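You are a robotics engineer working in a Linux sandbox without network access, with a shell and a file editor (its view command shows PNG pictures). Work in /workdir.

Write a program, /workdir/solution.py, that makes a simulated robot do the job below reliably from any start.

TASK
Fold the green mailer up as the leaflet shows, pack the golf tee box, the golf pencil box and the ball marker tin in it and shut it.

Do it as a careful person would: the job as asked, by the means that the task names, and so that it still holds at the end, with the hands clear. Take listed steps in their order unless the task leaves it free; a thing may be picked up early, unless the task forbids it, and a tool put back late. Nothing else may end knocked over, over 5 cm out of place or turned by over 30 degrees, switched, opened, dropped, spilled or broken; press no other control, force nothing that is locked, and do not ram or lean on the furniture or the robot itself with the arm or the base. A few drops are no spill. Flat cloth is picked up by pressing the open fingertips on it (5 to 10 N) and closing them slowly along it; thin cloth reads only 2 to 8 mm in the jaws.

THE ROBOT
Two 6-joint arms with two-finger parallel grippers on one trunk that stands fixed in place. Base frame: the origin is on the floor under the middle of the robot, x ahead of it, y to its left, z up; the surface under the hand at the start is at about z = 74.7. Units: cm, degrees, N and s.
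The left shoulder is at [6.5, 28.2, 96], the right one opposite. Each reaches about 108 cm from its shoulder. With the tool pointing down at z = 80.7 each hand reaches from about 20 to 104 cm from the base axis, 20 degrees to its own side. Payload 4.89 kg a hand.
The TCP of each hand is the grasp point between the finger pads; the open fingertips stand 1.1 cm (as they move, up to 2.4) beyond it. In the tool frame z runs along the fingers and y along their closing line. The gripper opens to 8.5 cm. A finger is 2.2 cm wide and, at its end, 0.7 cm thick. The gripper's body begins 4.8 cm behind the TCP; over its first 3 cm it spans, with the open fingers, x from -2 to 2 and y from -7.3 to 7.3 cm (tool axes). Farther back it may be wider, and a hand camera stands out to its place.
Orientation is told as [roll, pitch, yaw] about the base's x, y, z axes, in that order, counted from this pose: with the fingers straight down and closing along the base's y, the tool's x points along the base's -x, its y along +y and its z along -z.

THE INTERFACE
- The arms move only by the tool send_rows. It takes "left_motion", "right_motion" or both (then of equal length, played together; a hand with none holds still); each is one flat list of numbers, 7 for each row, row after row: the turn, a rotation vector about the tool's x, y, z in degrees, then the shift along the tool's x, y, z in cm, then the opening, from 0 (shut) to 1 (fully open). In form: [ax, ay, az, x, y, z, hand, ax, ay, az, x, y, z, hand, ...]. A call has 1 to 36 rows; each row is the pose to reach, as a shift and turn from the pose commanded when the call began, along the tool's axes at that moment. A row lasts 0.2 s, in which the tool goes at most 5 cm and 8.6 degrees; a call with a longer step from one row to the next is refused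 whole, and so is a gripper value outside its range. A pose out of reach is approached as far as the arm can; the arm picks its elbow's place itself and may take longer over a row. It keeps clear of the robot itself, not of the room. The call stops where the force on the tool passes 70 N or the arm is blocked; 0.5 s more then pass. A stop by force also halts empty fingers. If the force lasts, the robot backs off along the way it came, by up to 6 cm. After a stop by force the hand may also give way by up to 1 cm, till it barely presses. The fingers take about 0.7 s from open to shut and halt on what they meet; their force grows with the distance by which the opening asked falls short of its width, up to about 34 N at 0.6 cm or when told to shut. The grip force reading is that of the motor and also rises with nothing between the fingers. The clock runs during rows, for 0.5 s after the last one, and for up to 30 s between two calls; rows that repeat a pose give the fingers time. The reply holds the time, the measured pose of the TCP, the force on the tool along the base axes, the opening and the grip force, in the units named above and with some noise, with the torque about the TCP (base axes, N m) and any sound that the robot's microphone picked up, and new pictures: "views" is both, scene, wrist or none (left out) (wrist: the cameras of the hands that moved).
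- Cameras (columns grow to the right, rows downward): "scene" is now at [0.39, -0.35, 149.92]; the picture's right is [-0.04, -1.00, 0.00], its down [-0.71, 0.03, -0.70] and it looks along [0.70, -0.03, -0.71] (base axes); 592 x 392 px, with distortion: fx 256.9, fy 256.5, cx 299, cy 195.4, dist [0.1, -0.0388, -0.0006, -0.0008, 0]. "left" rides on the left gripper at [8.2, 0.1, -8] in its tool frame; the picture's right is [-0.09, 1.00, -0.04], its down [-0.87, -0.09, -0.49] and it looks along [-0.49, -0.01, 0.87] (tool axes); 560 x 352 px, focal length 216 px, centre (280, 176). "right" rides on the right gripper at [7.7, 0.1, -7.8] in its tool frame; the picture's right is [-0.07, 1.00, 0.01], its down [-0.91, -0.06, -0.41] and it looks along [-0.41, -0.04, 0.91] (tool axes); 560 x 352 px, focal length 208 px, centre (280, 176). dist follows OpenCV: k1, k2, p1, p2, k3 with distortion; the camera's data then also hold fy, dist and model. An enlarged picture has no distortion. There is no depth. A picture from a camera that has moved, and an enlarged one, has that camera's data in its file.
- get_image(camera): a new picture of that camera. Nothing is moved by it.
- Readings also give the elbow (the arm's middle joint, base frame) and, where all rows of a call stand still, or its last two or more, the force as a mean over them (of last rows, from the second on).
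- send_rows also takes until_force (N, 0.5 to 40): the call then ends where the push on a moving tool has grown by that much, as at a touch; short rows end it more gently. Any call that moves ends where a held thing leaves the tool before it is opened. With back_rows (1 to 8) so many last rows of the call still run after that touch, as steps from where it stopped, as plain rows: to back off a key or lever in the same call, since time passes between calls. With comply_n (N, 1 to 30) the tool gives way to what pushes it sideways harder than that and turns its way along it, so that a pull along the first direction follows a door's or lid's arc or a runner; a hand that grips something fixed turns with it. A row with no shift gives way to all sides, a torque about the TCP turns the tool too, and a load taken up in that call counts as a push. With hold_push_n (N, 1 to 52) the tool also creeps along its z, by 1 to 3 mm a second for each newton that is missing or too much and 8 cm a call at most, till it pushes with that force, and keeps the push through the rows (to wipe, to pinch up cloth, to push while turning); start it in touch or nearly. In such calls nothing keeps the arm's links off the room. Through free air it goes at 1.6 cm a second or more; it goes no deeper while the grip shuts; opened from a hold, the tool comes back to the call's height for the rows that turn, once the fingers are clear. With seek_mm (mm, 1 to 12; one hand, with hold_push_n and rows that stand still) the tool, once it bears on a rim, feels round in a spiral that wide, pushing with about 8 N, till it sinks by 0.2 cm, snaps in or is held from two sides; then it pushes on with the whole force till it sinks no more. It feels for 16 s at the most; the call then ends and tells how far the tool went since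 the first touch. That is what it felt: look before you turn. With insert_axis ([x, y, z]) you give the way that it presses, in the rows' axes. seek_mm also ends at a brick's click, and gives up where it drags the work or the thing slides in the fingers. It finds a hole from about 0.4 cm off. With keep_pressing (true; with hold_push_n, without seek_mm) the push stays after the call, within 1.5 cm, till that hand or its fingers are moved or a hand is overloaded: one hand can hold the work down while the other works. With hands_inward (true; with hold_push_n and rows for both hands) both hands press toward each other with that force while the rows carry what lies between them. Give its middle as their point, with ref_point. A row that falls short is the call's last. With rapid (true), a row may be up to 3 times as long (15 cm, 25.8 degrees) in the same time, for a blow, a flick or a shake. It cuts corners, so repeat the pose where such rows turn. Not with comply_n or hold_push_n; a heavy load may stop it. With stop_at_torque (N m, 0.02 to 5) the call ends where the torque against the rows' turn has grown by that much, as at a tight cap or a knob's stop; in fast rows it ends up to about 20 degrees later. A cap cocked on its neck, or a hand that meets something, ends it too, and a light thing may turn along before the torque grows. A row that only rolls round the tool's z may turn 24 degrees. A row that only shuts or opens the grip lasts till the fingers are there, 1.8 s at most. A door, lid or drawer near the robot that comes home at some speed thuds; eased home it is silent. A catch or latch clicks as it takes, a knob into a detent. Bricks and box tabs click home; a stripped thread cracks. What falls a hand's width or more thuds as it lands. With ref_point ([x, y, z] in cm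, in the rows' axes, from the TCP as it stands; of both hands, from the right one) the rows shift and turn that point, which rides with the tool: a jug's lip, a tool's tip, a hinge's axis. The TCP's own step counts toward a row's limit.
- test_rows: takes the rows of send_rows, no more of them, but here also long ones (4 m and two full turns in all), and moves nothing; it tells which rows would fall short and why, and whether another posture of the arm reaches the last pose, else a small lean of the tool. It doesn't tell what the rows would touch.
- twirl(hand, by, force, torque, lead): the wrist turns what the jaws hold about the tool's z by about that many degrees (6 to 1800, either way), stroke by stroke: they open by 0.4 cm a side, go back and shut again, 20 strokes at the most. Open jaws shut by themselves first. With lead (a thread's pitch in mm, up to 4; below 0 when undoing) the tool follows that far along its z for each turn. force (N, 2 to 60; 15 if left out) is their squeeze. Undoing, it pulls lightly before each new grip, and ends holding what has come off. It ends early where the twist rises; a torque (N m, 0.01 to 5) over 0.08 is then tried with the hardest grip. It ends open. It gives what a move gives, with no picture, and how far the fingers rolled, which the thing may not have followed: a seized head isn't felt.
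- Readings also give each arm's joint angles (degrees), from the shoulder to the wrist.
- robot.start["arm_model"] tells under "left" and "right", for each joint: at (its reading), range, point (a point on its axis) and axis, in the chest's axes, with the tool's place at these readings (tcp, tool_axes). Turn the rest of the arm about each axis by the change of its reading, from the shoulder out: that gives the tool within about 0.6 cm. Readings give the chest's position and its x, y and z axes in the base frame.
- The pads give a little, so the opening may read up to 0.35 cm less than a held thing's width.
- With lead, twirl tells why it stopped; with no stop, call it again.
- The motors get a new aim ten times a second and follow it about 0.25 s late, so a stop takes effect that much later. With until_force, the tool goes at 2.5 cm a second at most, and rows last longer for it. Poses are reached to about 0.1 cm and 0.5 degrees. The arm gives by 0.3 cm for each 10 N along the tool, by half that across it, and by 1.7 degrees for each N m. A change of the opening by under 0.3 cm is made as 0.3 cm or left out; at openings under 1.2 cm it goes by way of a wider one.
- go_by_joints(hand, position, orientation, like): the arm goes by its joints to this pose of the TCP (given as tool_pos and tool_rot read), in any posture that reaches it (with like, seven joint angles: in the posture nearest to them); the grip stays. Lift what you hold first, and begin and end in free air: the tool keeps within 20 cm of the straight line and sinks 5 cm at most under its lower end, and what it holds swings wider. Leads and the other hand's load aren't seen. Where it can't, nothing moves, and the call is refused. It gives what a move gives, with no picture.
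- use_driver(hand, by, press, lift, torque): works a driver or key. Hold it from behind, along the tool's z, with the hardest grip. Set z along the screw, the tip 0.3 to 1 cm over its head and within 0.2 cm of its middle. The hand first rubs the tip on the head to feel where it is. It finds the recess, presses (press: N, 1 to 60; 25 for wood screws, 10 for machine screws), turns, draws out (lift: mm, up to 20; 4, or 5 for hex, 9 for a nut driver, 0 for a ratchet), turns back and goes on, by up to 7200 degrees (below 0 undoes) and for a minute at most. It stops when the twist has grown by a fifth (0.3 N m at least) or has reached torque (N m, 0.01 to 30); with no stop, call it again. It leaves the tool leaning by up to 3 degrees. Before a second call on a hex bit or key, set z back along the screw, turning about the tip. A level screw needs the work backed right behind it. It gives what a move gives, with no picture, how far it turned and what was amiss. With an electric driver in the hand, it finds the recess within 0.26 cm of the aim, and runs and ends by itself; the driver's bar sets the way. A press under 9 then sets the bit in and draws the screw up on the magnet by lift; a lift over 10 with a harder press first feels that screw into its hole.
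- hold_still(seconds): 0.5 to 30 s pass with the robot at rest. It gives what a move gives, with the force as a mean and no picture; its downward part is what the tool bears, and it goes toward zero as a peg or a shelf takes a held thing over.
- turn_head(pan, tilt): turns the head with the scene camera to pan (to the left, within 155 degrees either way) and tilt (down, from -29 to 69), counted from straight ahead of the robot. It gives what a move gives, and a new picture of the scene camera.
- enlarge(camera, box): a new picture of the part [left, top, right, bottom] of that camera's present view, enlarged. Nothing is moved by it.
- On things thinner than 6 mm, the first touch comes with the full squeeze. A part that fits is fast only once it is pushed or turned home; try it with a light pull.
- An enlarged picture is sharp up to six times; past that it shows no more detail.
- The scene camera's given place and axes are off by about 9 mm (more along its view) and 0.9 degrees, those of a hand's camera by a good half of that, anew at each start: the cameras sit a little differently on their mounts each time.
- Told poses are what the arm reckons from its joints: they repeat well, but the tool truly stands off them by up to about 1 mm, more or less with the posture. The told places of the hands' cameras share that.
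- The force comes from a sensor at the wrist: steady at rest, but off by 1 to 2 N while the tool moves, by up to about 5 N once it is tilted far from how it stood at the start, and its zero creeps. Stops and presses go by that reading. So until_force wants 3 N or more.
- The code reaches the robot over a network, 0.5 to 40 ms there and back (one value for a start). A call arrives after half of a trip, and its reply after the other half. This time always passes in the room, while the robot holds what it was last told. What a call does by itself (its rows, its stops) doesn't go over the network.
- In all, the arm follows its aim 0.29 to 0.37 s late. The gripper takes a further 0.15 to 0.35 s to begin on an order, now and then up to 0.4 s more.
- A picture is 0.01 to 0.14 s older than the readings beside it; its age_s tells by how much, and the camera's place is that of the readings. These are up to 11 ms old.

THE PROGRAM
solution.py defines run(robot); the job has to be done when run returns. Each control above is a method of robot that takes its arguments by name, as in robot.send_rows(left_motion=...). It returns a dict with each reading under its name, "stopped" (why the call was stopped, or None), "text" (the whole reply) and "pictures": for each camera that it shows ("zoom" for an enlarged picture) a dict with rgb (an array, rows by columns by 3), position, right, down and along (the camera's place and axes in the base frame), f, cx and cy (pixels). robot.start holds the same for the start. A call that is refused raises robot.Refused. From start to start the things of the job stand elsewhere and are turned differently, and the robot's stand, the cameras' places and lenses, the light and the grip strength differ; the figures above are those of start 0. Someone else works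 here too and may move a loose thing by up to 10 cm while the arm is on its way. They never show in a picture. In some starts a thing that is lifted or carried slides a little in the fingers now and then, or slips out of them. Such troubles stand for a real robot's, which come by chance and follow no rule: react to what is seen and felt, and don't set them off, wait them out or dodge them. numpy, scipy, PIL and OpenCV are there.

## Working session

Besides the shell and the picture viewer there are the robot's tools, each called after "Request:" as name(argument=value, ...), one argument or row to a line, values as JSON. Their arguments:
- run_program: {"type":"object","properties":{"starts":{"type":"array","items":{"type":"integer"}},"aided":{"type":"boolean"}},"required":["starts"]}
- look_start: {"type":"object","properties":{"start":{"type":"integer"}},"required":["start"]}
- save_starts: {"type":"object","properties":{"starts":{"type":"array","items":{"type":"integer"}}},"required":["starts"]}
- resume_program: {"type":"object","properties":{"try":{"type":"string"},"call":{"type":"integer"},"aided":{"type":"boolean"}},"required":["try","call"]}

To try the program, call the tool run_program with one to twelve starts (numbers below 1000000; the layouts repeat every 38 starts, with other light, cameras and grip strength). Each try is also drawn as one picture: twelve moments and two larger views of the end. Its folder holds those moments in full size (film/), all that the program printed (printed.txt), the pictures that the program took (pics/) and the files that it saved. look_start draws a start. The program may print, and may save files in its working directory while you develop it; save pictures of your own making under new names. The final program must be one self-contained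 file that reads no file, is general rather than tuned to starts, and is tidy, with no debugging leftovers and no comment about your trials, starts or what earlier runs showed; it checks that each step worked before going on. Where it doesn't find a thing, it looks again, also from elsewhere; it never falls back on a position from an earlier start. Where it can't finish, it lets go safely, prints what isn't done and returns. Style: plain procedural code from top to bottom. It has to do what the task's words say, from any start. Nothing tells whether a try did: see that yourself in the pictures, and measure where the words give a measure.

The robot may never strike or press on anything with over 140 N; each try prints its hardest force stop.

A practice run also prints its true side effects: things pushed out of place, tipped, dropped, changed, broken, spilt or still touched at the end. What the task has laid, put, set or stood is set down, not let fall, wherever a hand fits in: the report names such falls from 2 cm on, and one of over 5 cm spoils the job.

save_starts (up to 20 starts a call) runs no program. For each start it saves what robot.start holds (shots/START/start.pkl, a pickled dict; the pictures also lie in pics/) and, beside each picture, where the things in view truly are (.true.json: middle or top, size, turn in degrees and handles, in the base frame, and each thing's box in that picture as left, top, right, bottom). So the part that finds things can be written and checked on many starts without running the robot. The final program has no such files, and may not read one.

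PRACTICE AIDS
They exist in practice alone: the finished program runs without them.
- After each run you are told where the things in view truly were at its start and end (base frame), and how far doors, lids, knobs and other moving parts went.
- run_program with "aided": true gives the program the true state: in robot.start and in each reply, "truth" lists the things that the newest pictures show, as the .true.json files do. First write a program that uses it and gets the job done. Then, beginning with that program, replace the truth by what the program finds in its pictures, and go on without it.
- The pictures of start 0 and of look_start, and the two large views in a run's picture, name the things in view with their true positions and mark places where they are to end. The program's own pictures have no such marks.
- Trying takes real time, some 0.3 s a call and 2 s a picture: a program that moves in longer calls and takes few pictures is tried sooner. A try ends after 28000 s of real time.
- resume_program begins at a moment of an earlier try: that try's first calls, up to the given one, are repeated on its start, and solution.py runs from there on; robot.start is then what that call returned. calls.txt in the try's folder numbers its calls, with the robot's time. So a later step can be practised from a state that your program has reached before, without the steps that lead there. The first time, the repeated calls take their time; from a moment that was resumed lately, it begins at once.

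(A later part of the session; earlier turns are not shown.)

Request:
run_program(
  starts=[44,49,50,13,42,43,46,48,53,55,57,76],
  aided=true,
)

```text
start 44: the program ran to its end; ended at 823 s after 354 calls; force stops 0; side effects: none; picture: runs/044_start44/film.png
truly, at the start (base frame, cm): green mailer middle [76.7, 17.2, 75.5], turned -76.0 degrees; golf tee box middle [49.8, -11.9, 76.6], turned -72.0 degrees; green mailer inside top [77.0, 17.3, 75.6], turned -76.0 degrees; golf pencil box middle [55.3, -17.2, 76.6], turned -148.0 degrees; ball marker tin middle [58.0, -22.2, 76.5], turned 0.0 degrees; green mailer left front ear middle [65.1, 25.7, 75.5], turned to -0.0 degrees (shut 90.0, open 0.0); gift tray middle [54.2, -18.2, 75.8], turned -146.0 degrees; green mailer front wall middle [67.7, 15.0, 75.5], turned to 0.0 degrees (shut 90.0, open 0.0); green mailer left outer wall middle [73.6, 29.4, 75.5], turned to -0.0 degrees (shut 90.0, open 0.0); green mailer right front ear middle [70.5, 4.3, 75.5], turned to -0.0 degrees (shut 90.0, open 0.0); green mailer left wall top middle [72.6, 33.2, 75.5], turned to 0.0 degrees (shut 90.0, open 0.0); green mailer left inner wall middle [71.7, 37.0, 75.5], turned to 0.0 degrees (shut 90.0, open 0.0); green mailer right outer wall middle [79.7, 5.1, 75.5], turned to -0.0 degrees (shut 90.0, open 0.0); green mailer left back ear middle [82.8, 30.2, 75.5], turned to 0.0 degrees (shut 90.0, open 0.0); green mailer back wall middle [85.7, 19.5, 75.5], turned to -0.0 degrees (shut 90.0, open 0.0); green mailer right wall top middle [80.7, 1.3, 75.5], turned to 0.0 degrees (shut 90.0, open 0.0)
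truly, at the end (base frame, cm): green mailer middle [61.5, 14.7, 75.5], turned -90.0 degrees; golf tee box middle [62.0, 19.3, 76.5], turned 179.0 degrees; green mailer inside top [61.9, 14.7, 75.6], turned -90.0 degrees; golf pencil box middle [62.3, 14.1, 76.4], turned 180.0 degrees; green mailer right wall top middle [61.5, 6.2, 82.8], turned to 88.8 degrees (shut 90.0, open 0.0); green mailer left wall top middle [61.5, 23.2, 82.8], turned to 89.1 degrees (shut 90.0, open 0.0); green mailer right lid wing middle [61.7, 7.0, 79.8], turned to 89.7 degrees (shut 90.0, open 0.0); green mailer right outer wall middle [61.5, 5.8, 79.1], turned to 89.6 degrees (shut 90.0, open 0.0); green mailer left lid wing middle [61.7, 22.4, 79.8], turned to 89.2 degrees (shut 90.0, open 0.0); green mailer left outer wall middle [61.5, 23.5, 79.1], turned to 89.6 degrees (shut 90.0, open 0.0); green mailer right inner wall middle [61.5, 6.5, 79.2], turned to 90.6 degrees (shut 90.0, open 0.0); green mailer right front ear middle [58.3, 6.2, 79.0], turned to 89.5 degrees (shut 90.0, open 0.0); green mailer left inner wall middle [61.5, 22.8, 79.2], turned to 90.4 degrees (shut 90.0, open 0.0); green mailer left front ear middle [58.3, 23.2, 79.0], turned to 89.5 degrees (shut 90.0, open 0.0); green mailer left back ear middle [64.5, 23.2, 78.9], turned to 89.5 degrees (shut 90.0, open 0.0); green mailer lid middle [61.5, 14.7, 82.5], turned to 91.4 degrees (shut 90.0, open 0.0)
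truly, parts that move: green mailer left front ear turns from 90 (shut) to 0 (open) degrees: -0 at the start, -12.4 to 148.6 on the way, 89.5 at the end; green mailer front wall turns from 90 (shut) to 0 (open) degrees: 0 at the start, 0 to 141.1 on the way, 89.3 at the end; green mailer left outer wall turns from 90 (shut) to 0 (open) degrees: -0 at the start, -0.7 to 90.3 on the way, 89.6 at the end; green mailer right front ear turns from 90 (shut) to 0 (open) degrees: -0 at the start, -12.4 to 148.3 on the way, 89.5 at the end; green mailer left wall top turns from 90 (shut) to 0 (open) degrees: 0 at the start, 0 to 98 on the way, 89.1 at the end; green mailer left inner wall turns from 90 (shut) to 0 (open) degrees: 0 at the start, 0 to 109.4 on the way, 90.4 at the end; green mailer right outer wall turns from 90 (shut) to 0 (open) degrees: -0 at the start, -0 to 90.3 on the way, 89.6 at the end; green mailer left back ear turns from 90 (shut) to 0 (open) degrees: 0 at the start, -41.9 to 139.9 on the way, 89.5 at the end

start 49: the program ran to its end; ended at 815 s after 348 calls; force stops 0; side effects: none; picture: runs/044_start49/film.png
truly, at the start (base frame, cm): green mailer middle [69.2, 27.1, 75.1], turned -82.0 degrees; golf tee box middle [80.2, -27.5, 76.3], turned 27.0 degrees; green mailer inside top [69.6, 27.1, 75.3], turned -82.0 degrees; golf pencil box middle [79.7, -18.8, 76.2], turned 172.0 degrees; ball marker tin middle [79.6, -11.4, 76.2], turned 140.0 degrees; green mailer front wall middle [60.0, 25.7, 75.1], turned to 0.0 degrees (shut 90.0, open 0.0); green mailer right front ear middle [61.7, 14.8, 75.1], turned to -0.0 degrees (shut 90.0, open 0.0); green mailer left front ear middle [58.5, 36.6, 75.1], turned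 to -0.0 degrees (shut 90.0, open 0.0); green mailer right outer wall middle [71.0, 14.7, 75.1], turned to -0.0 degrees (shut 90.0, open 0.0); green mailer right wall top middle [71.5, 10.7, 75.1], turned to 0.0 degrees (shut 90.0, open 0.0); green mailer left outer wall middle [67.4, 39.4, 75.1], turned to -0.0 degrees (shut 90.0, open 0.0); green mailer right inner wall middle [72.1, 6.9, 75.1], turned to 0.0 degrees (shut 90.0, open 0.0); green mailer back wall middle [78.4, 28.4, 75.1], turned to -0.0 degrees (shut 90.0, open 0.0); green mailer left wall top middle [66.8, 43.4, 75.1], turned to 0.0 degrees (shut 90.0, open 0.0); green mailer right back ear middle [79.8, 17.5, 75.1], turned to 0.0 degrees (shut 90.0, open 0.0); gift tray middle [81.3, -19.4, 75.5], turned 2.0 degrees
truly, at the end (base frame, cm): green mailer middle [61.8, 14.9, 75.1], turned -87.0 degrees; golf tee box middle [62.1, 20.0, 76.2], turned 2.0 degrees; green mailer inside top [62.2, 14.9, 75.3], turned -87.0 degrees; green mailer right wall top middle [62.2, 6.4, 82.4], turned to 90.6 degrees (shut 90.0, open 0.0); green mailer left wall top middle [61.4, 23.4, 82.4], turned to 93.9 degrees (shut 90.0, open 0.0); green mailer right lid wing middle [62.4, 7.2, 79.5], turned to 90.3 degrees (shut 90.0, open 0.0); green mailer right outer wall middle [62.3, 6.1, 78.8], turned to 89.6 degrees (shut 90.0, open 0.0); green mailer left lid wing middle [61.7, 22.6, 79.5], turned to 89.7 degrees (shut 90.0, open 0.0); green mailer left outer wall middle [61.4, 23.7, 78.8], turned to 89.6 degrees (shut 90.0, open 0.0); green mailer right inner wall middle [62.2, 6.8, 78.8], turned to 88.8 degrees (shut 90.0, open 0.0); green mailer left inner wall middle [61.4, 23.0, 78.8], turned to 85.6 degrees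 (shut 90.0, open 0.0); green mailer right front ear middle [59.1, 6.3, 78.7], turned to 89.5 degrees (shut 90.0, open 0.0); green mailer left front ear middle [58.3, 23.3, 78.7], turned to 89.5 degrees (shut 90.0, open 0.0); green mailer left back ear middle [64.5, 23.6, 78.6], turned to 89.5 degrees (shut 90.0, open 0.0); green mailer lid middle [61.9, 14.9, 82.2], turned to 91.3 degrees (shut 90.0, open 0.0); green mailer back wall middle [67.4, 15.2, 78.8], turned to 91.0 degrees (shut 90.0, open 0.0)
truly, parts that move: green mailer front wall turns from 90 (shut) to 0 (open) degrees: 0 at the start, 0 to 141.1 on the way, 89.3 at the end; green mailer right front ear turns from 90 (shut) to 0 (open) degrees: -0 at the start, -12.4 to 149.5 on the way, 89.5 at the end; green mailer left front ear turns from 90 (shut) to 0 (open) degrees: -0 at the start, -12.4 to 150.8 on the way, 89.5 at the end; green mailer right outer wall turns from 90 (shut) to 0 (open) degrees: -0 at the start, -0 to 90.3 on the way, 89.6 at the end; green mailer right wall top turns from 90 (shut) to 0 (open) degrees: 0 at the start, 0 to 98.4 on the way, 90.6 at the end; green mailer left outer wall turns from 90 (shut) to 0 (open) degrees: -0 at the start, -0.5 to 90 on the way, 89.6 at the end; green mailer right inner wall turns from 90 (shut) to 0 (open) degrees: 0 at the start, 0 to 110.7 on the way, 88.8 at the end; green mailer back wall turns from 90 (shut) to 0 (open) degrees: -0 at the start, -0 to 152 on the way, 91 at the end

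start 50: the program ran to its end; ended at 830 s after 357 calls; force stops 0; side effects: none; picture: runs/044_start50/film.png
truly, at the start (base frame, cm): green mailer middle [71.9, 23.5, 75.1], turned -118.0 degrees; golf tee box middle [86.0, -24.7, 76.4], turned -102.0 degrees; green mailer inside top [72.3, 23.4, 75.3], turned -118.0 degrees; golf pencil box middle [84.3, -16.8, 76.2], turned 177.0 degrees; ball marker tin middle [82.5, -9.6, 76.2], turned -116.0 degrees; green mailer left front ear middle [68.9, 37.6, 75.1], turned to -0.0 degrees (shut 90.0, open 0.0); green mailer front wall middle [63.7, 27.8, 75.1], turned to 0.0 degrees (shut 90.0, open 0.0); green mailer left outer wall middle [77.7, 34.6, 75.1], turned to -0.0 degrees (shut 90.0, open 0.0); green mailer left wall top middle [79.5, 38.2, 75.1], turned to 0.0 degrees (shut 90.0, open 0.0); green mailer left inner wall middle [81.4, 41.6, 75.1], turned to 0.0 degrees (shut 90.0, open 0.0); green mailer right front ear middle [58.7, 18.0, 75.1], turned to -0.0 degrees (shut 90.0, open 0.0); green mailer left back ear middle [85.1, 29.1, 75.1], turned to 0.0 degrees (shut 90.0, open 0.0); gift tray middle [82.6, -17.7, 75.5], turned 10.0 degrees; green mailer back wall middle [80.2, 19.2, 75.1], turned to -0.0 degrees (shut 90.0, open 0.0); green mailer right outer wall middle [66.1, 12.5, 75.1], turned to -0.0 degrees (shut 90.0, open 0.0); green mailer right wall top middle [64.3, 8.9, 75.1], turned to 0.0 degrees (shut 90.0, open 0.0)
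truly, at the end (base frame, cm): green mailer middle [64.6, 16.0, 75.1], turned -88.0 degrees; green mailer inside top [65.0, 16.0, 75.3], turned -88.0 degrees; green mailer right wall top middle [64.9, 7.5, 82.5], turned to 88.5 degrees (shut 90.0, open 0.0); green mailer left wall top middle [64.2, 24.5, 82.4], turned to 88.8 degrees (shut 90.0, open 0.0); green mailer right lid wing middle [65.1, 8.3, 79.5], turned to 89.7 degrees (shut 90.0, open 0.0); green mailer right outer wall middle [64.9, 7.2, 78.8], turned to 89.6 degrees (shut 90.0, open 0.0); green mailer left lid wing middle [64.5, 23.8, 79.5], turned to 89.2 degrees (shut 90.0, open 0.0); green mailer left outer wall middle [64.2, 24.9, 78.8], turned to 89.6 degrees (shut 90.0, open 0.0); green mailer right inner wall middle [64.9, 7.9, 78.9], turned to 90.9 degrees (shut 90.0, open 0.0); green mailer left inner wall middle [64.3, 24.1, 78.9], turned to 90.6 degrees (shut 90.0, open 0.0); green mailer right front ear middle [61.8, 7.4, 78.7], turned to 89.5 degrees (shut 90.0, open 0.0); green mailer right back ear middle [68.0, 7.6, 78.6], turned to 89.5 degrees (shut 90.0, open 0.0); green mailer left front ear middle [61.1, 24.4, 78.7], turned to 89.5 degrees (shut 90.0, open 0.0); green mailer left back ear middle [67.3, 24.6, 78.6], turned to 89.5 degrees (shut 90.0, open 0.0); green mailer lid middle [64.6, 16.0, 82.2], turned to 91.4 degrees (shut 90.0, open 0.0); green mailer back wall middle [70.2, 16.2, 78.8], turned to 91.0 degrees (shut 90.0, open 0.0)
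truly, parts that move: green mailer left front ear turns from 90 (shut) to 0 (open) degrees: -0 at the start, -12.7 to 149.1 on the way, 89.5 at the end; green mailer front wall turns from 90 (shut) to 0 (open) degrees: 0 at the start, 0 to 141.3 on the way, 89.3 at the end; green mailer left outer wall turns from 90 (shut) to 0 (open) degrees: -0 at the start, -0.7 to 90.3 on the way, 89.6 at the end; green mailer left wall top turns from 90 (shut) to 0 (open) degrees: 0 at the start, 0 to 98 on the way, 88.8 at the end; green mailer left inner wall turns from 90 (shut) to 0 (open) degrees: 0 at the start, 0 to 109.7 on the way, 90.6 at the end; green mailer right front ear turns from 90 (shut) to 0 (open) degrees: -0 at the start, -12.7 to 149.2 on the way, 89.5 at the end; green mailer left back ear turns from 90 (shut) to 0 (open) degrees: 0 at the start, -44 to 142 on the way, 89.5 at the end; green mailer back wall turns from 90 (shut) to 0 (open) degrees: -0 at the start, -0 to 152 on the way, 91 at the end

start 13: the program ran to its end; ended at 815 s after 355 calls; force stops 0; side effects: none; picture: runs/044_start13/film.png
truly, at the start (base frame, cm): green mailer middle [54.8, 29.8, 75.5], turned -137.0 degrees; golf tee box middle [38.6, -12.4, 76.6], turned 61.0 degrees; green mailer inside top [55.1, 29.5, 75.7], turned -137.0 degrees; golf pencil box middle [45.5, -15.5, 76.5], turned 79.0 degrees; ball marker tin middle [56.2, -18.7, 76.6], turned -153.0 degrees; gift tray middle [47.2, -17.2, 75.9], turned -110.0 degrees; green mailer right outer wall middle [45.7, 21.3, 75.5], turned to -0.0 degrees (shut 90.0, open 0.0); green mailer right back ear middle [53.0, 15.6, 75.5], turned to 0.0 degrees (shut 90.0, open 0.0); green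 mailer right wall top middle [42.8, 18.5, 75.5], turned to 0.0 degrees (shut 90.0, open 0.0); green mailer back wall middle [61.2, 23.0, 75.5], turned to -0.0 degrees (shut 90.0, open 0.0); green mailer right front ear middle [40.5, 29.0, 75.5], turned to -0.0 degrees (shut 90.0, open 0.0); green mailer front wall middle [48.5, 36.6, 75.5], turned to 0.0 degrees (shut 90.0, open 0.0); green mailer right inner wall middle [39.9, 15.9, 75.5], turned to 0.0 degrees (shut 90.0, open 0.0); green mailer right lid wing middle [59.7, 9.2, 75.5], turned to 0.0 degrees (shut 90.0, open 0.0); green mailer lid middle [67.4, 16.3, 75.5], turned to -0.0 degrees (shut 90.0, open 0.0); green mailer left outer wall middle [63.9, 38.3, 75.5], turned to -0.0 degrees (shut 90.0, open 0.0)
truly, at the end (base frame, cm): green mailer middle [60.7, 12.0, 75.5], turned -90.0 degrees; green mailer inside top [61.1, 12.0, 75.7], turned -90.0 degrees; green mailer right wall top middle [60.7, 3.5, 82.8], turned to 93.0 degrees (shut 90.0, open 0.0); green mailer left wall top middle [60.8, 20.5, 82.8], turned to 91.4 degrees (shut 90.0, open 0.0); green mailer right lid wing middle [60.9, 4.3, 79.9], turned to 89.7 degrees (shut 90.0, open 0.0); green mailer right outer wall middle [60.7, 3.1, 79.2], turned to 89.6 degrees (shut 90.0, open 0.0); green mailer left lid wing middle [61.0, 19.7, 79.9], turned to 89.6 degrees (shut 90.0, open 0.0); green mailer left outer wall middle [60.8, 20.8, 79.2], turned to 89.6 degrees (shut 90.0, open 0.0); green mailer right inner wall middle [60.7, 3.9, 79.2], turned to 86.4 degrees (shut 90.0, open 0.0); green mailer left inner wall middle [60.8, 20.1, 79.2], turned to 88.0 degrees (shut 90.0, open 0.0); green mailer right front ear middle [57.5, 3.5,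 79.1], turned to 89.5 degrees (shut 90.0, open 0.0); green mailer right back ear middle [63.7, 3.5, 79.0], turned to 89.5 degrees (shut 90.0, open 0.0); green mailer left front ear middle [57.6, 20.5, 79.1], turned to 89.5 degrees (shut 90.0, open 0.0); green mailer left back ear middle [63.8, 20.5, 79.0], turned to 89.5 degrees (shut 90.0, open 0.0); green mailer lid middle [60.7, 12.0, 82.6], turned to 91.4 degrees (shut 90.0, open 0.0); gift tray middle [47.4, -17.4, 75.9], turned -110.0 degrees
truly, parts that move: green mailer right outer wall turns from 90 (shut) to 0 (open) degrees: -0 at the start, -0 to 90.3 on the way, 89.6 at the end; green mailer right back ear turns from 90 (shut) to 0 (open) degrees: 0 at the start, -42.6 to 145.2 on the way, 89.5 at the end; green mailer right wall top turns from 90 (shut) to 0 (open) degrees: 0 at the start, 0 to 98.2 on the way, 93 at the end; green mailer back wall turns from 90 (shut) to 0 (open) degrees: -0 at the start, -0 to 151.7 on the way, 91 at the end; green mailer right front ear turns from 90 (shut) to 0 (open) degrees: -0 at the start, -12 to 149.2 on the way, 89.5 at the end; green mailer front wall turns from 90 (shut) to 0 (open) degrees: 0 at the start, 0 to 140.9 on the way, 89.3 at the end; green mailer right inner wall turns from 90 (shut) to 0 (open) degrees: 0 at the start, 0 to 110.5 on the way, 86.4 at the end; green mailer right lid wing turns from 90 (shut) to 0 (open) degrees: 0 at the start, 0 to 151.5 on the way, 89.7 at the end

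start 42: the program ran to its end; ended at 856 s after 358 calls; force stops 0; side effects: none; picture: runs/044_start42/film.png
truly, at the start (base frame, cm): green mailer middle [68.3, 25.2, 75.4], turned -108.0 degrees; golf tee box middle [79.4, -24.4, 76.5], turned 180.0 degrees; green mailer inside top [68.7, 25.0, 75.5], turned -108.0 degrees; golf pencil box middle [79.3, -16.7, 76.4], turned 152.0 degrees; ball marker tin middle [76.5, -9.2, 76.5], turned 99.0 degrees; green mailer front wall middle [59.5, 28.0, 75.4], turned to -0.0 degrees (shut 90.0, open 0.0); green mailer right front ear middle [56.2, 17.4, 75.4], turned to -0.0 degrees (shut 90.0, open 0.0); green mailer right outer wall middle [64.5, 13.2, 75.4], turned to -0.0 degrees (shut 90.0, open 0.0); green mailer left front ear middle [62.9, 38.4, 75.4], turned to -0.0 degrees (shut 90.0, open 0.0); green mailer right wall top middle [63.3, 9.4, 75.4], turned to 0.0 degrees (shut 90.0, open 0.0); green mailer right inner wall middle [62.1, 5.7, 75.4], turned to 0.0 degrees (shut 90.0, open 0.0); gift tray middle [77.8, -16.8, 75.7], turned -4.0 degrees; green mailer left outer wall middle [72.1, 37.1, 75.4], turned to -0.0 degrees (shut 90.0, open 0.0); green mailer back wall middle [77.2, 22.3, 75.4], turned to -0.0 degrees (shut 90.0, open 0.0); green mailer right back ear middle [73.7, 11.9, 75.4], turned to -0.0 degrees (shut 90.0, open 0.0); green mailer left wall top middle [73.3, 40.9, 75.4], turned to 0.0 degrees (shut 90.0, open 0.0)
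truly, at the end (base frame, cm): green mailer middle [68.4, 15.9, 75.4], turned -85.0 degrees; green mailer inside top [68.8, 15.9, 75.5], turned -85.0 degrees; green mailer right wall top middle [69.1, 7.4, 82.7], turned to 91.7 degrees (shut 90.0, open 0.0); green mailer left wall top middle [67.7, 24.4, 82.7], turned to 89.0 degrees (shut 90.0, open 0.0); green mailer right outer wall middle [69.2, 7.1, 79.1], turned to 89.6 degrees (shut 90.0, open 0.0); green mailer right lid wing middle [69.3, 8.3, 79.7], turned to 90.3 degrees (shut 90.0, open 0.0); green mailer left lid wing middle [67.9, 23.6, 79.7], turned to 89.2 degrees (shut 90.0, open 0.0); green mailer left outer wall middle [67.7, 24.7, 79.1], turned to 89.6 degrees (shut 90.0, open 0.0); green mailer right inner wall middle [69.1, 7.8, 79.1], turned to 87.7 degrees (shut 90.0, open 0.0); green mailer left inner wall middle [67.7, 24.0, 79.1], turned to 90.5 degrees (shut 90.0, open 0.0); green mailer right front ear middle [66.0, 7.2, 78.9], turned to 89.5 degrees (shut 90.0, open 0.0); green mailer left front ear middle [64.5, 24.1, 78.9], turned to 89.5 degrees (shut 90.0, open 0.0); green mailer left back ear middle [70.7, 24.6, 78.8], turned to 89.5 degrees (shut 90.0, open 0.0); green mailer lid middle [68.4, 15.9, 82.4], turned to 91.4 degrees (shut 90.0, open 0.0); gift tray middle [77.8, -16.8, 75.8], turned -4.0 degrees; green mailer back wall middle [74.0, 16.4, 79.0], turned to 91.0 degrees (shut 90.0, open 0.0)
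truly, parts that move: green mailer front wall turns from 90 (shut) to 0 (open) degrees: -0 at the start, -0 to 140.5 on the way, 89.3 at the end; green mailer right front ear turns from 90 (shut) to 0 (open) degrees: -0 at the start, -11.2 to 150 on the way, 89.5 at the end; green mailer right outer wall turns from 90 (shut) to 0 (open) degrees: -0 at the start, -0 to 90.3 on the way, 89.6 at the end; green mailer left front ear turns from 90 (shut) to 0 (open) degrees: -0 at the start, -11.2 to 147.7 on the way, 89.5 at the end; green mailer right wall top turns from 90 (shut) to 0 (open) degrees: 0 at the start, 0 to 96.6 on the way, 91.7 at the end; green mailer right inner wall turns from 90 (shut) to 0 (open) degrees: 0 at the start, 0 to 109.4 on the way, 87.7 at the end; green mailer left outer wall turns from 90 (shut) to 0 (open) degrees: -0 at the start, -0 to 90.3 on the way, 89.6 at the end; green mailer back wall turns from 90 (shut) to 0 (open) degrees: -0 at the start, -0 to 151.6 on the way, 91 at the end

start 43: the program ran to its end; ended at 856 s after 367 calls; force stops 0; side effects: none; picture: runs/044_start43/film.png
truly, at the start (base frame, cm): green mailer middle [37.5, 24.6, 75.3], turned -101.0 degrees; golf tee box middle [42.1, -5.9, 76.5], turned -168.0 degrees; green mailer inside top [37.9, 24.5, 75.4], turned -101.0 degrees; golf pencil box middle [46.1, -12.0, 76.3], turned -3.0 degrees; ball marker tin middle [47.6, -19.4, 76.3], turned -160.0 degrees; green mailer left lid wing middle [57.6, 31.2, 75.3], turned to 0.0 degrees (shut 90.0, open 0.0); green mailer left back ear middle [48.7, 33.6, 75.3], turned to 0.0 degrees (shut 90.0, open 0.0); green mailer left wall top middle [40.8, 40.8, 75.3], turned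 to 0.0 degrees (shut 90.0, open 0.0); green mailer left outer wall middle [40.0, 36.9, 75.3], turned to -0.0 degrees (shut 90.0, open 0.0); green mailer left inner wall middle [41.6, 44.6, 75.3], turned to 0.0 degrees (shut 90.0, open 0.0); green mailer lid middle [55.6, 21.0, 75.3], turned to -0.0 degrees (shut 90.0, open 0.0); green mailer back wall middle [46.7, 22.8, 75.3], turned to -0.0 degrees (shut 90.0, open 0.0); gift tray middle [45.0, -12.9, 75.6], turned -166.0 degrees; green mailer tuck flap middle [64.2, 19.3, 75.3], turned to -0.0 degrees (shut 90.0, open 0.0); green mailer right lid wing middle [53.5, 10.8, 75.3], turned to 0.0 degrees (shut 90.0, open 0.0); green mailer left front ear middle [30.7, 37.2, 75.3], turned to -0.0 degrees (shut 90.0, open 0.0)
truly, at the end (base frame, cm): green mailer middle [64.7, 12.7, 75.3], turned -88.0 degrees; golf tee box middle [65.1, 17.2, 76.4], turned -178.0 degrees; green mailer inside top [65.1, 12.7, 75.4], turned -88.0 degrees; green mailer right wall top middle [65.0, 4.2, 82.6], turned to 90.0 degrees (shut 90.0, open 0.0); green mailer left wall top middle [64.5, 21.3, 82.6], turned to 90.6 degrees (shut 90.0, open 0.0); green mailer right outer wall middle [65.0, 3.9, 78.9], turned to 89.6 degrees (shut 90.0, open 0.0); green mailer right lid wing middle [65.1, 5.1, 79.6], turned to 91.3 degrees (shut 90.0, open 0.0); green mailer left lid wing middle [64.7, 20.5, 79.6], turned to 89.6 degrees (shut 90.0, open 0.0); green mailer left outer wall middle [64.5, 21.6, 78.9], turned to 89.6 degrees (shut 90.0, open 0.0); green mailer right inner wall middle [65.0, 4.6, 79.0], turned to 89.4 degrees (shut 90.0, open 0.0); green mailer left inner wall middle [64.5, 20.9, 79.0], turned to 88.8 degrees (shut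 90.0, open 0.0); green mailer right front ear middle [61.8, 4.1, 78.8], turned to 89.5 degrees (shut 90.0, open 0.0); green mailer right back ear middle [68.0, 4.3, 78.7], turned to 89.5 degrees (shut 90.0, open 0.0); green mailer left back ear middle [67.6, 21.3, 78.7], turned to 89.5 degrees (shut 90.0, open 0.0); green mailer left front ear middle [61.3, 21.2, 78.8], turned to 89.5 degrees (shut 90.0, open 0.0); green mailer lid middle [64.8, 12.7, 82.3], turned to 91.4 degrees (shut 90.0, open 0.0)
truly, parts that move: green mailer left lid wing turns from 90 (shut) to 0 (open) degrees: 0 at the start, 0 to 151 on the way, 89.6 at the end; green mailer left back ear turns from 90 (shut) to 0 (open) degrees: 0 at the start, -38.9 to 144.3 on the way, 89.5 at the end; green mailer left wall top turns from 90 (shut) to 0 (open) degrees: 0 at the start, 0 to 98.1 on the way, 90.6 at the end; green mailer left outer wall turns from 90 (shut) to 0 (open) degrees: -0 at the start, -0 to 90.1 on the way, 89.6 at the end; green mailer left inner wall turns from 90 (shut) to 0 (open) degrees: 0 at the start, 0 to 109.8 on the way, 88.8 at the end; green mailer lid turns from 90 (shut) to 0 (open) degrees: -0 at the start, -5.2 to 91.4 on the way, 91.4 at the end; green mailer back wall turns from 90 (shut) to 0 (open) degrees: -0 at the start, -0.4 to 150.7 on the way, 91 at the end; green mailer tuck flap turns from 90 (shut) to 0 (open) degrees: -0 at the start, -8.4 to 122.6 on the way, 88.3 at the end

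start 46: the program ran to its end; ended at 843 s after 350 calls; force stops 0; side effects: none; picture: runs/044_start46/film.png
truly, at the start (base frame, cm): green mailer middle [75.4, 25.1, 75.0], turned -49.0 degrees; golf tee box middle [92.3, -16.5, 76.1], turned -59.0 degrees; green mailer inside top [75.7, 25.4, 75.2], turned -49.0 degrees; golf pencil box middle [84.0, -20.3, 76.1], turned -33.0 degrees; ball marker tin middle [79.1, -27.2, 76.1], turned -70.0 degrees; green mailer left front ear middle [61.2, 27.5, 75.0], turned to -0.0 degrees (shut 90.0, open 0.0); green mailer front wall middle [68.3, 19.1, 75.0], turned to 0.0 degrees (shut 90.0, open 0.0); green mailer left outer wall middle [67.2, 34.6, 75.0], turned to -0.0 degrees (shut 90.0, open 0.0); green mailer left wall top middle [64.6, 37.6, 75.0], turned to 0.0 degrees (shut 90.0, open 0.0); green mailer left inner wall middle [62.1, 40.6, 75.0], turned to 0.0 degrees (shut 90.0, open 0.0); green mailer left back ear middle [75.1, 39.4, 75.0], turned to 0.0 degrees (shut 90.0, open 0.0); green mailer right front ear middle [75.6, 10.8, 75.0], turned to -0.0 degrees (shut 90.0, open 0.0); green mailer back wall middle [82.4, 31.2, 75.0], turned to -0.0 degrees (shut 90.0, open 0.0); green mailer right outer wall middle [83.5, 15.6, 75.0], turned to -0.0 degrees (shut 90.0, open 0.0); green mailer right wall top middle [86.1, 12.6, 75.0], turned to 0.0 degrees (shut 90.0, open 0.0); green mailer left lid wing middle [82.5, 45.0, 75.0], turned to 0.0 degrees (shut 90.0, open 0.0)
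truly, at the end (base frame, cm): green mailer middle [62.3, 11.9, 75.0], turned -89.0 degrees; green mailer inside top [62.7, 11.9, 75.2], turned -89.0 degrees; green mailer right wall top middle [62.4, 3.4, 82.3], turned to 93.0 degrees (shut 90.0, open 0.0); green mailer left wall top middle [62.2, 20.5, 82.3], turned to 92.4 degrees (shut 90.0, open 0.0); green mailer right lid wing middle [62.6, 4.2, 79.4], turned to 89.2 degrees (shut 90.0, open 0.0); green mailer right outer wall middle [62.4, 3.1, 78.7], turned to 89.6 degrees (shut 90.0, open 0.0); green mailer left outer wall middle [62.2, 20.8, 78.7], turned to 89.6 degrees (shut 90.0, open 0.0); green mailer left lid wing middle [62.4, 19.6, 79.4], turned to 90.6 degrees (shut 90.0, open 0.0); green mailer right inner wall middle [62.4, 3.8, 78.7], turned to 86.4 degrees (shut 90.0, open 0.0); green mailer right front ear middle [59.3, 3.4, 78.6], turned to 89.5 degrees (shut 90.0, open 0.0); green mailer left inner wall middle [62.2, 20.1, 78.7], turned to 87.0 degrees (shut 90.0, open 0.0); green mailer left front ear middle [59.1, 20.4, 78.6], turned to 89.5 degrees (shut 90.0, open 0.0); green mailer left back ear middle [65.3, 20.5, 78.5], turned to 89.5 degrees (shut 90.0, open 0.0); green mailer lid middle [62.4, 11.9, 82.1], turned to 91.4 degrees (shut 90.0, open 0.0); green mailer back wall middle [67.9, 12.0, 78.7], turned to 91.0 degrees (shut 90.0, open 0.0); green mailer front wall middle [56.6, 11.9, 78.6], turned to 89.3 degrees (shut 90.0, open 0.0)
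truly, parts that move: green mailer left front ear turns from 90 (shut) to 0 (open) degrees: -0 at the start, -9.9 to 149.1 on the way, 89.5 at the end; green mailer front wall turns from 90 (shut) to 0 (open) degrees: 0 at the start, 0 to 139.9 on the way, 89.3 at the end; green mailer left outer wall turns from 90 (shut) to 0 (open) degrees: -0 at the start, -0.4 to 90.3 on the way, 89.6 at the end; green mailer left wall top turns from 90 (shut) to 0 (open) degrees: 0 at the start, 0 to 98.1 on the way, 92.4 at the end; green mailer left inner wall turns from 90 (shut) to 0 (open) degrees: 0 at the start, 0 to 109.6 on the way, 87 at the end; green mailer left back ear turns from 90 (shut) to 0 (open) degrees: 0 at the start, -40.5 to 145.2 on the way, 89.5 at the end; green mailer right front ear turns from 90 (shut) to 0 (open) degrees: -0 at the start, -9.9 to 150 on the way, 89.5 at the end; green mailer back wall turns from 90 (shut) to 0 (open) degrees: -0 at the start, -0 to 151.1 on the way, 91 at the end

start 48: the program ran to its end; ended at 11 s after 7 calls; force stops 0; side effects: none; picture: runs/044_start48/film.png
truly, at the start (base frame, cm): green mailer middle [41.3, 24.4, 75.2], turned -98.0 degrees; golf tee box middle [56.5, -13.4, 76.3], turned -178.0 degrees; green mailer inside top [41.7, 24.3, 75.3], turned -98.0 degrees; golf pencil box middle [56.9, -5.6, 76.2], turned -41.0 degrees; ball marker tin middle [56.8, 2.9, 76.2], turned 1.0 degrees; gift tray middle [56.9, -5.6, 75.5], turned -13.0 degrees; green mailer left back ear middle [52.0, 34.0, 75.2], turned to 0.0 degrees (shut 90.0, open 0.0); green mailer left lid wing middle [61.0, 32.1, 75.2], turned to 0.0 degrees (shut 90.0, open 0.0); green mailer left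 wall top middle [43.7, 40.7, 75.2], turned to 0.0 degrees (shut 90.0, open 0.0); green mailer left outer wall middle [43.1, 36.8, 75.2], turned to -0.0 degrees (shut 90.0, open 0.0); green mailer left inner wall middle [44.2, 44.6, 75.2], turned to 0.0 degrees (shut 90.0, open 0.0); green mailer back wall middle [50.5, 23.1, 75.2], turned to -0.0 degrees (shut 90.0, open 0.0); green mailer lid middle [59.6, 21.8, 75.2], turned to -0.0 degrees (shut 90.0, open 0.0); green mailer right lid wing middle [58.0, 11.4, 75.2], turned to 0.0 degrees (shut 90.0, open 0.0); green mailer left front ear middle [33.8, 36.6, 75.2], turned to -0.0 degrees (shut 90.0, open 0.0); green mailer tuck flap middle [68.3, 20.5, 75.2], turned to -0.0 degrees (shut 90.0, open 0.0)
truly, at the end (base frame, cm): green mailer middle [41.3, 24.4, 75.2], turned -98.0 degrees; golf tee box middle [56.5, -13.4, 76.3], turned -178.0 degrees; green mailer inside top [41.7, 24.3, 75.3], turned -98.0 degrees; golf pencil box middle [56.9, -5.6, 76.2], turned -41.0 degrees; ball marker tin middle [56.8, 2.9, 76.2], turned 1.0 degrees; green mailer left inner wall middle [44.2, 44.6, 75.2], turned to 0.0 degrees (shut 90.0, open 0.0); green mailer left wall top middle [43.7, 40.7, 75.2], turned to 0.0 degrees (shut 90.0, open 0.0); green mailer left outer wall middle [43.1, 36.8, 75.2], turned to -0.0 degrees (shut 90.0, open 0.0); green mailer left back ear middle [52.0, 34.0, 75.2], turned to 0.0 degrees (shut 90.0, open 0.0); green mailer left front ear middle [33.8, 36.6, 75.2], turned to -0.0 degrees (shut 90.0, open 0.0); green mailer left lid wing middle [61.0, 32.1, 75.2], turned to 0.0 degrees (shut 90.0, open 0.0); green mailer back wall middle [50.5, 23.1, 75.2], turned to -0.0 degrees (shut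 90.0, open 0.0); green mailer front wall middle [32.2, 25.7, 75.2], turned to 0.0 degrees (shut 90.0, open 0.0); green mailer lid middle [59.6, 21.8, 75.2], turned to -0.0 degrees (shut 90.0, open 0.0)
truly, parts that move: green mailer left back ear turns from 90 (shut) to 0 (open) degrees: 0 at the start, 0 to 0 on the way, 0 at the end; green mailer left lid wing turns from 90 (shut) to 0 (open) degrees: 0 at the start, 0 to 0 on the way, 0 at the end; green mailer left wall top turns from 90 (shut) to 0 (open) degrees: 0 at the start, 0 to 0 on the way, 0 at the end; green mailer left outer wall turns from 90 (shut) to 0 (open) degrees: -0 at the start, -0 to -0 on the way, -0 at the end; green mailer left inner wall turns from 90 (shut) to 0 (open) degrees: 0 at the start, 0 to 0 on the way, 0 at the end; green mailer back wall turns from 90 (shut) to 0 (open) degrees: -0 at the start, -0 to -0 on the way, -0 at the end; green mailer lid turns from 90 (shut) to 0 (open) degrees: -0 at the start, -0 to -0 on the way, -0 at the end; green mailer right lid wing turns from 90 (shut) to 0 (open) degrees: 0 at the start, 0 to 0 on the way, 0 at the end

start 53: the program ran to its end; ended at 828 s after 352 calls; force stops 0; side effects: none; picture: runs/044_start53/film.png
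truly, at the start (base frame, cm): green mailer middle [82.2, 27.2, 74.6], turned -171.0 degrees; golf tee box middle [75.9, -16.6, 75.8], turned -86.0 degrees; green mailer inside top [82.2, 26.8, 74.7], turned -171.0 degrees; golf pencil box middle [67.8, -21.8, 75.7], turned 75.0 degrees; ball marker tin middle [59.4, -22.3, 75.7], turned -40.0 degrees; green mailer right outer wall middle [69.8, 25.3, 74.6], turned to -0.0 degrees (shut 90.0, open 0.0); green mailer right front ear middle [69.9, 34.5, 74.6], turned to -0.0 degrees (shut 90.0, open 0.0); green mailer right wall top middle [65.9, 24.6, 74.6], turned to 0.0 degrees (shut 90.0, open 0.0); green mailer right inner wall middle [62.0, 24.0, 74.6], turned to 0.0 degrees (shut 90.0, open 0.0); gift tray middle [68.9, -21.0, 75.0], turned 113.0 degrees; green mailer front wall middle [80.7, 36.4, 74.6], turned to 0.0 degrees (shut 90.0, open 0.0); green mailer right back ear middle [72.7, 16.4, 74.6], turned to 0.0 degrees (shut 90.0, open 0.0); green mailer back wall middle [83.6, 18.0, 74.6], turned to -0.0 degrees (shut 90.0, open 0.0); green mailer right lid wing middle [74.7, 7.4, 74.6], turned to 0.0 degrees (shut 90.0, open 0.0); green mailer left front ear middle [91.6, 38.0, 74.6], turned to -0.0 degrees (shut 90.0, open 0.0); green mailer left outer wall middle [94.5, 29.1, 74.6], turned to -0.0 degrees (shut 90.0, open 0.0)
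truly, at the end (base frame, cm): green mailer middle [63.7, 11.8, 74.6], turned -89.0 degrees; green mailer inside top [64.1, 11.8, 74.7], turned -89.0 degrees; green mailer right wall top middle [63.9, 3.3, 81.9], turned to 93.0 degrees (shut 90.0, open 0.0); green mailer left wall top middle [63.5, 20.3, 81.9], turned to 88.7 degrees (shut 90.0, open 0.0); green mailer right outer wall middle [63.9, 3.0, 78.3], turned to 89.6 degrees (shut 90.0, open 0.0); green mailer right lid wing middle [64.1, 4.2, 78.9], turned to 90.9 degrees (shut 90.0, open 0.0); green mailer left lid wing middle [63.7, 19.5, 78.9], turned to 89.2 degrees (shut 90.0, open 0.0); green mailer left outer wall middle [63.5, 20.7, 78.3], turned to 89.6 degrees (shut 90.0, open 0.0); green mailer right inner wall middle [63.9, 3.7, 78.3], turned to 86.4 degrees (shut 90.0, open 0.0); green mailer left inner wall middle [63.5, 19.9, 78.3], turned to 90.7 degrees (shut 90.0, open 0.0); green mailer right front ear middle [60.8, 3.2, 78.1], turned to 89.5 degrees (shut 90.0, open 0.0); green mailer right back ear middle [67.0, 3.4, 78.0], turned to 89.5 degrees (shut 90.0, open 0.0); green mailer left front ear middle [60.4, 20.2, 78.1], turned to 89.5 degrees (shut 90.0, open 0.0); green mailer left back ear middle [66.6, 20.4, 78.0], turned to 89.5 degrees (shut 90.0, open 0.0); gift tray middle [68.9, -21.0, 75.0], turned 113.0 degrees; green mailer lid middle [63.8, 11.8, 81.6], turned to 91.4 degrees (shut 90.0, open 0.0)
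truly, parts that move: green mailer right outer wall turns from 90 (shut) to 0 (open) degrees: -0 at the start, -0 to 90.3 on the way, 89.6 at the end; green mailer right front ear turns from 90 (shut) to 0 (open) degrees: -0 at the start, -9.3 to 151.4 on the way, 89.5 at the end; green mailer right wall top turns from 90 (shut) to 0 (open) degrees: 0 at the start, 0 to 98.5 on the way, 93 at the end; green mailer right inner wall turns from 90 (shut) to 0 (open) degrees: 0 at the start, 0 to 109.6 on the way, 86.4 at the end; green mailer front wall turns from 90 (shut) to 0 (open) degrees: 0 at the start, 0 to 139.6 on the way, 89.3 at the end; green mailer right back ear turns from 90 (shut) to 0 (open) degrees: 0 at the start, -42.3 to 144.5 on the way, 89.5 at the end; green mailer back wall turns from 90 (shut) to 0 (open) degrees: -0 at the start, -0.1 to 151.6 on the way, 91 at the end; green mailer right lid wing turns from 90 (shut) to 0 (open) degrees: 0 at the start, 0 to 153 on the way, 90.9 at the end

start 55: the program ran to its end; ended at 849 s after 364 calls; force stops 0; side effects: none; picture: runs/044_start55/film.png
truly, at the start (base frame, cm): green mailer middle [70.6, 16.7, 76.1], turned -150.0 degrees; golf tee box middle [60.1, -6.1, 77.3], turned -63.0 degrees; green mailer inside top [70.8, 16.4, 76.2], turned -150.0 degrees; golf pencil box middle [53.3, -9.9, 77.1], turned 88.0 degrees; ball marker tin middle [46.0, -12.6, 77.2], turned -78.0 degrees; green mailer right front ear middle [56.5, 19.3, 76.1], turned to -0.0 degrees (shut 90.0, open 0.0); green mailer front wall middle [66.0, 24.8, 76.1], turned to 0.0 degrees (shut 90.0, open 0.0); gift tray middle [51.7, -9.3, 76.5], turned 118.0 degrees; green mailer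 right outer wall middle [59.7, 10.6, 76.1], turned to -0.0 degrees (shut 90.0, open 0.0); green mailer right wall top middle [56.2, 8.6, 76.1], turned to 0.0 degrees (shut 90.0, open 0.0); green mailer right inner wall middle [52.8, 6.7, 76.1], turned to 0.0 degrees (shut 90.0, open 0.0); green mailer right lid wing middle [70.6, -4.4, 76.1], turned to 0.0 degrees (shut 90.0, open 0.0); green mailer left front ear middle [75.6, 30.2, 76.1], turned to -0.0 degrees (shut 90.0, open 0.0); green mailer right back ear middle [65.5, 3.3, 76.1], turned to 0.0 degrees (shut 90.0, open 0.0); green mailer tuck flap middle [84.0, -6.9, 76.1], turned to -0.0 degrees (shut 90.0, open 0.0); green mailer back wall middle [75.2, 8.6, 76.1], turned to -0.0 degrees (shut 90.0, open 0.0)
truly, at the end (base frame, cm): green mailer middle [70.8, 21.1, 76.1], turned -88.0 degrees; golf tee box middle [71.3, 26.0, 77.2], turned -179.0 degrees; green mailer inside top [71.2, 21.1, 76.2], turned -88.0 degrees; golf pencil box middle [71.3, 20.9, 77.0], turned 2.0 degrees; ball marker tin middle [73.7, 16.4, 77.1], turned -77.0 degrees; green mailer left wall top middle [70.6, 29.6, 83.4], turned to 88.8 degrees (shut 90.0, open 0.0); green mailer right wall top middle [71.1, 12.6, 83.4], turned to 92.2 degrees (shut 90.0, open 0.0); green mailer left lid wing middle [70.8, 28.8, 80.5], turned to 89.2 degrees (shut 90.0, open 0.0); green mailer left outer wall middle [70.6, 29.9, 79.8], turned to 89.6 degrees (shut 90.0, open 0.0); green mailer right lid wing middle [71.3, 13.4, 80.5], turned to 89.3 degrees (shut 90.0, open 0.0); green mailer right outer wall middle [71.1, 12.2, 79.8], turned to 89.6 degrees (shut 90.0, open 0.0); green mailer left inner wall middle [70.6, 29.2, 79.8], turned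 to 90.7 degrees (shut 90.0, open 0.0); green mailer right inner wall middle [71.1, 13.0, 79.8], turned to 87.2 degrees (shut 90.0, open 0.0); green mailer left front ear middle [67.4, 29.5, 79.6], turned to 89.5 degrees (shut 90.0, open 0.0); green mailer left back ear middle [73.7, 29.7, 79.6], turned to 89.5 degrees (shut 90.0, open 0.0); green mailer right front ear middle [67.9, 12.5, 79.6], turned to 89.5 degrees (shut 90.0, open 0.0)
truly, parts that move: green mailer right front ear turns from 90 (shut) to 0 (open) degrees: -0 at the start, -13.4 to 147.4 on the way, 89.5 at the end; green mailer front wall turns from 90 (shut) to 0 (open) degrees: 0 at the start, 0 to 141.6 on the way, 89.3 at the end; green mailer right outer wall turns from 90 (shut) to 0 (open) degrees: -0 at the start, -0.1 to 90.3 on the way, 89.6 at the end; green mailer right wall top turns from 90 (shut) to 0 (open) degrees: 0 at the start, 0 to 94 on the way, 92.2 at the end; green mailer right inner wall turns from 90 (shut) to 0 (open) degrees: 0 at the start, 0 to 109.4 on the way, 87.2 at the end; green mailer right lid wing turns from 90 (shut) to 0 (open) degrees: 0 at the start, 0 to 150.7 on the way, 89.3 at the end; green mailer left front ear turns from 90 (shut) to 0 (open) degrees: -0 at the start, -13.4 to 147.5 on the way, 89.5 at the end; green mailer right back ear turns from 90 (shut) to 0 (open) degrees: 0 at the start, -41.4 to 141.8 on the way, 90 at the end

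start 57: the program ran to its end; ended at 826 s after 350 calls; force stops 0; side effects: none; picture: runs/044_start57/film.png
truly, at the start (base frame, cm): green mailer middle [48.4, 21.2, 75.0], turned -79.0 degrees; golf tee box middle [37.2, -18.0, 76.1], turned 96.0 degrees; green mailer inside top [48.8, 21.3, 75.1], turned -79.0 degrees; golf pencil box middle [45.7, -16.9, 76.0], turned 79.0 degrees; ball marker tin middle [51.8, -15.5, 76.1], turned 168.0 degrees; green mailer left lid wing middle [64.5, 34.9, 75.0], turned to 0.0 degrees (shut 90.0, open 0.0); green mailer lid middle [66.5, 24.7, 75.0], turned to -0.0 degrees (shut 90.0, open 0.0); green mailer tuck flap middle [75.1, 26.4, 75.0], turned to -0.0 degrees (shut 90.0, open 0.0); green mailer left back ear middle [55.3, 33.8, 75.0], turned to 0.0 degrees (shut 90.0, open 0.0); green mailer back wall middle [57.6, 23.0, 75.0], turned to -0.0 degrees (shut 90.0, open 0.0); green mailer right lid wing middle [68.4, 14.5, 75.0], turned to 0.0 degrees (shut 90.0, open 0.0); green mailer left outer wall middle [46.1, 33.5, 75.0], turned to -0.0 degrees (shut 90.0, open 0.0); green mailer left wall top middle [45.3, 37.4, 75.0], turned to 0.0 degrees (shut 90.0, open 0.0); green mailer right back ear middle [59.5, 12.1, 75.0], turned to 0.0 degrees (shut 90.0, open 0.0); green mailer left inner wall middle [44.6, 41.3, 75.0], turned to 0.0 degrees (shut 90.0, open 0.0); gift tray middle [44.7, -16.5, 75.3], turned -69.0 degrees
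truly, at the end (base frame, cm): green mailer middle [60.4, 13.0, 75.0], turned -90.0 degrees; golf tee box middle [61.0, 17.4, 76.1], turned 0.0 degrees; green mailer inside top [60.8, 13.0, 75.1], turned -90.0 degrees; green mailer right wall top middle [60.5, 4.5, 82.3], turned to 88.6 degrees (shut 90.0, open 0.0); green mailer left wall top middle [60.3, 21.5, 82.3], turned to 92.8 degrees (shut 90.0, open 0.0); green mailer right lid wing middle [60.7, 5.3, 79.4], turned to 89.8 degrees (shut 90.0, open 0.0); green mailer right outer wall middle [60.5, 4.1, 78.7], turned to 89.6 degrees (shut 90.0, open 0.0); green mailer left lid wing middle [60.5, 20.7, 79.4], turned to 90.1 degrees (shut 90.0, open 0.0); green mailer left outer wall middle [60.3, 21.8, 78.7], turned to 89.6 degrees (shut 90.0, open 0.0); green mailer right inner wall middle [60.5, 4.8, 78.7], turned to 90.8 degrees (shut 90.0, open 0.0); green mailer left inner wall middle [60.3, 21.1, 78.7], turned to 86.7 degrees (shut 90.0, open 0.0); green mailer right front ear middle [57.3, 4.4, 78.5], turned to 89.5 degrees (shut 90.0, open 0.0); green mailer left front ear middle [57.2, 21.5, 78.5], turned to 89.5 degrees (shut 90.0, open 0.0); green mailer right back ear middle [63.5, 4.5, 78.5], turned to 89.5 degrees (shut 90.0, open 0.0); green mailer left back ear middle [63.4, 21.5, 78.5], turned to 89.5 degrees (shut 90.0, open 0.0); green mailer lid middle [60.4, 13.0, 82.1], turned to 91.4 degrees (shut 90.0, open 0.0)
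truly, parts that move: green mailer left lid wing turns from 90 (shut) to 0 (open) degrees: 0 at the start, 0 to 152.6 on the way, 90.1 at the end; green mailer lid turns from 90 (shut) to 0 (open) degrees: -0 at the start, -5.6 to 91.4 on the way, 91.4 at the end; green mailer tuck flap turns from 90 (shut) to 0 (open) degrees: -0 at the start, -8.9 to 121.7 on the way, 88.3 at the end; green mailer left back ear turns from 90 (shut) to 0 (open) degrees: 0 at the start, -41.7 to 144.7 on the way, 89.5 at the end; green mailer back wall turns from 90 (shut) to 0 (open) degrees: -0 at the start, -0.1 to 151.4 on the way, 91 at the end; green mailer right lid wing turns from 90 (shut) to 0 (open) degrees: 0 at the start, 0 to 150.9 on the way, 89.8 at the end; green mailer left outer wall turns from 90 (shut) to 0 (open) degrees: -0 at the start, -0.6 to 90.3 on the way, 89.6 at the end; green mailer left wall top turns from 90 (shut) to 0 (open) degrees: 0 at the start, 0 to 98 on the way, 92.8 at the end

start 76: the program ran to its end; ended at 816 s after 351 calls; force stops 0; side effects: none; picture: runs/044_start76/film.png
truly, at the start (base frame, cm): green mailer middle [73.6, 21.6, 74.9], turned -120.0 degrees; golf tee box middle [62.7, -15.8, 76.0], turned 47.0 degrees; green mailer inside top [73.9, 21.4, 75.0], turned -120.0 degrees; golf pencil box middle [69.5, -20.5, 76.0], turned -88.0 degrees; ball marker tin middle [78.6, -23.8, 75.9], turned 150.0 degrees; green mailer front wall middle [65.6, 26.2, 74.9], turned to 0.0 degrees (shut 90.0, open 0.0); green mailer left front ear middle [71.2, 35.7, 74.9], turned to -0.0 degrees (shut 90.0, open 0.0); green mailer left outer wall middle [79.8, 32.4, 74.9], turned to -0.0 degrees (shut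 90.0, open 0.0); gift tray middle [69.5, -20.5, 75.2], turned -125.0 degrees; green mailer right front ear middle [60.2, 16.6, 74.9], turned to -0.0 degrees (shut 90.0, open 0.0); green mailer left wall top middle [81.8, 35.9, 74.9], turned to 0.0 degrees (shut 90.0, open 0.0); green mailer back wall middle [81.7, 16.9, 74.9], turned to -0.0 degrees (shut 90.0, open 0.0); green mailer left inner wall middle [83.8, 39.3, 74.9], turned to 0.0 degrees (shut 90.0, open 0.0); green mailer right outer wall middle [67.4, 10.7, 74.9], turned to -0.0 degrees (shut 90.0, open 0.0); green mailer left back ear middle [87.0, 26.5, 74.9], turned to 0.0 degrees (shut 90.0, open 0.0); green mailer right wall top middle [65.4, 7.3, 74.9], turned to 0.0 degrees (shut 90.0, open 0.0)
truly, at the end (base frame, cm): green mailer middle [62.1, 12.2, 74.9], turned -90.0 degrees; golf tee box middle [62.5, 16.7, 75.9], turned 0.0 degrees; green mailer inside top [62.5, 12.2, 75.0], turned -90.0 degrees; green mailer left wall top middle [62.1, 20.7, 82.2], turned to 91.8 degrees (shut 90.0, open 0.0); green mailer right wall top middle [62.2, 3.7, 82.2], turned to 89.1 degrees (shut 90.0, open 0.0); green mailer left outer wall middle [62.1, 21.0, 78.6], turned to 89.6 degrees (shut 90.0, open 0.0); green mailer left lid wing middle [62.3, 19.8, 79.3], turned to 90.8 degrees (shut 90.0, open 0.0); green mailer right lid wing middle [62.4, 4.5, 79.2], turned to 89.7 degrees (shut 90.0, open 0.0); green mailer right outer wall middle [62.2, 3.3, 78.6], turned to 89.6 degrees (shut 90.0, open 0.0); green mailer left inner wall middle [62.1, 20.3, 78.6], turned to 87.6 degrees (shut 90.0, open 0.0); green mailer right inner wall middle [62.2, 4.0, 78.6], turned to 90.4 degrees (shut 90.0, open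 0.0); green mailer left front ear middle [58.9, 20.7, 78.4], turned to 89.5 degrees (shut 90.0, open 0.0); green mailer left back ear middle [65.1, 20.7, 78.4], turned to 89.5 degrees (shut 90.0, open 0.0); green mailer right front ear middle [59.0, 3.6, 78.4], turned to 89.5 degrees (shut 90.0, open 0.0); green mailer lid middle [62.1, 12.2, 82.0], turned to 91.4 degrees (shut 90.0, open 0.0); gift tray middle [69.5, -20.5, 75.2], turned -125.0 degrees
truly, parts that move: green mailer front wall turns from 90 (shut) to 0 (open) degrees: 0 at the start, 0 to 140.4 on the way, 89.3 at the end; green mailer left front ear turns from 90 (shut) to 0 (open) degrees: -0 at the start, -10.9 to 150.4 on the way, 89.5 at the end; green mailer left outer wall turns from 90 (shut) to 0 (open) degrees: -0 at the start, -0.5 to 90.3 on the way, 89.6 at the end; green mailer right front ear turns from 90 (shut) to 0 (open) degrees: -0 at the start, -10.9 to 147.9 on the way, 89.5 at the end; green mailer left wall top turns from 90 (shut) to 0 (open) degrees: 0 at the start, 0 to 98.1 on the way, 91.8 at the end; green mailer back wall turns from 90 (shut) to 0 (open) degrees: -0 at the start, -0 to 151.8 on the way, 91 at the end; green mailer left inner wall turns from 90 (shut) to 0 (open) degrees: 0 at the start, 0 to 109.7 on the way, 87.6 at the end; green mailer right outer wall turns from 90 (shut) to 0 (open) degrees: -0 at the start, -0.1 to 90.3 on the way, 89.6 at the end
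```

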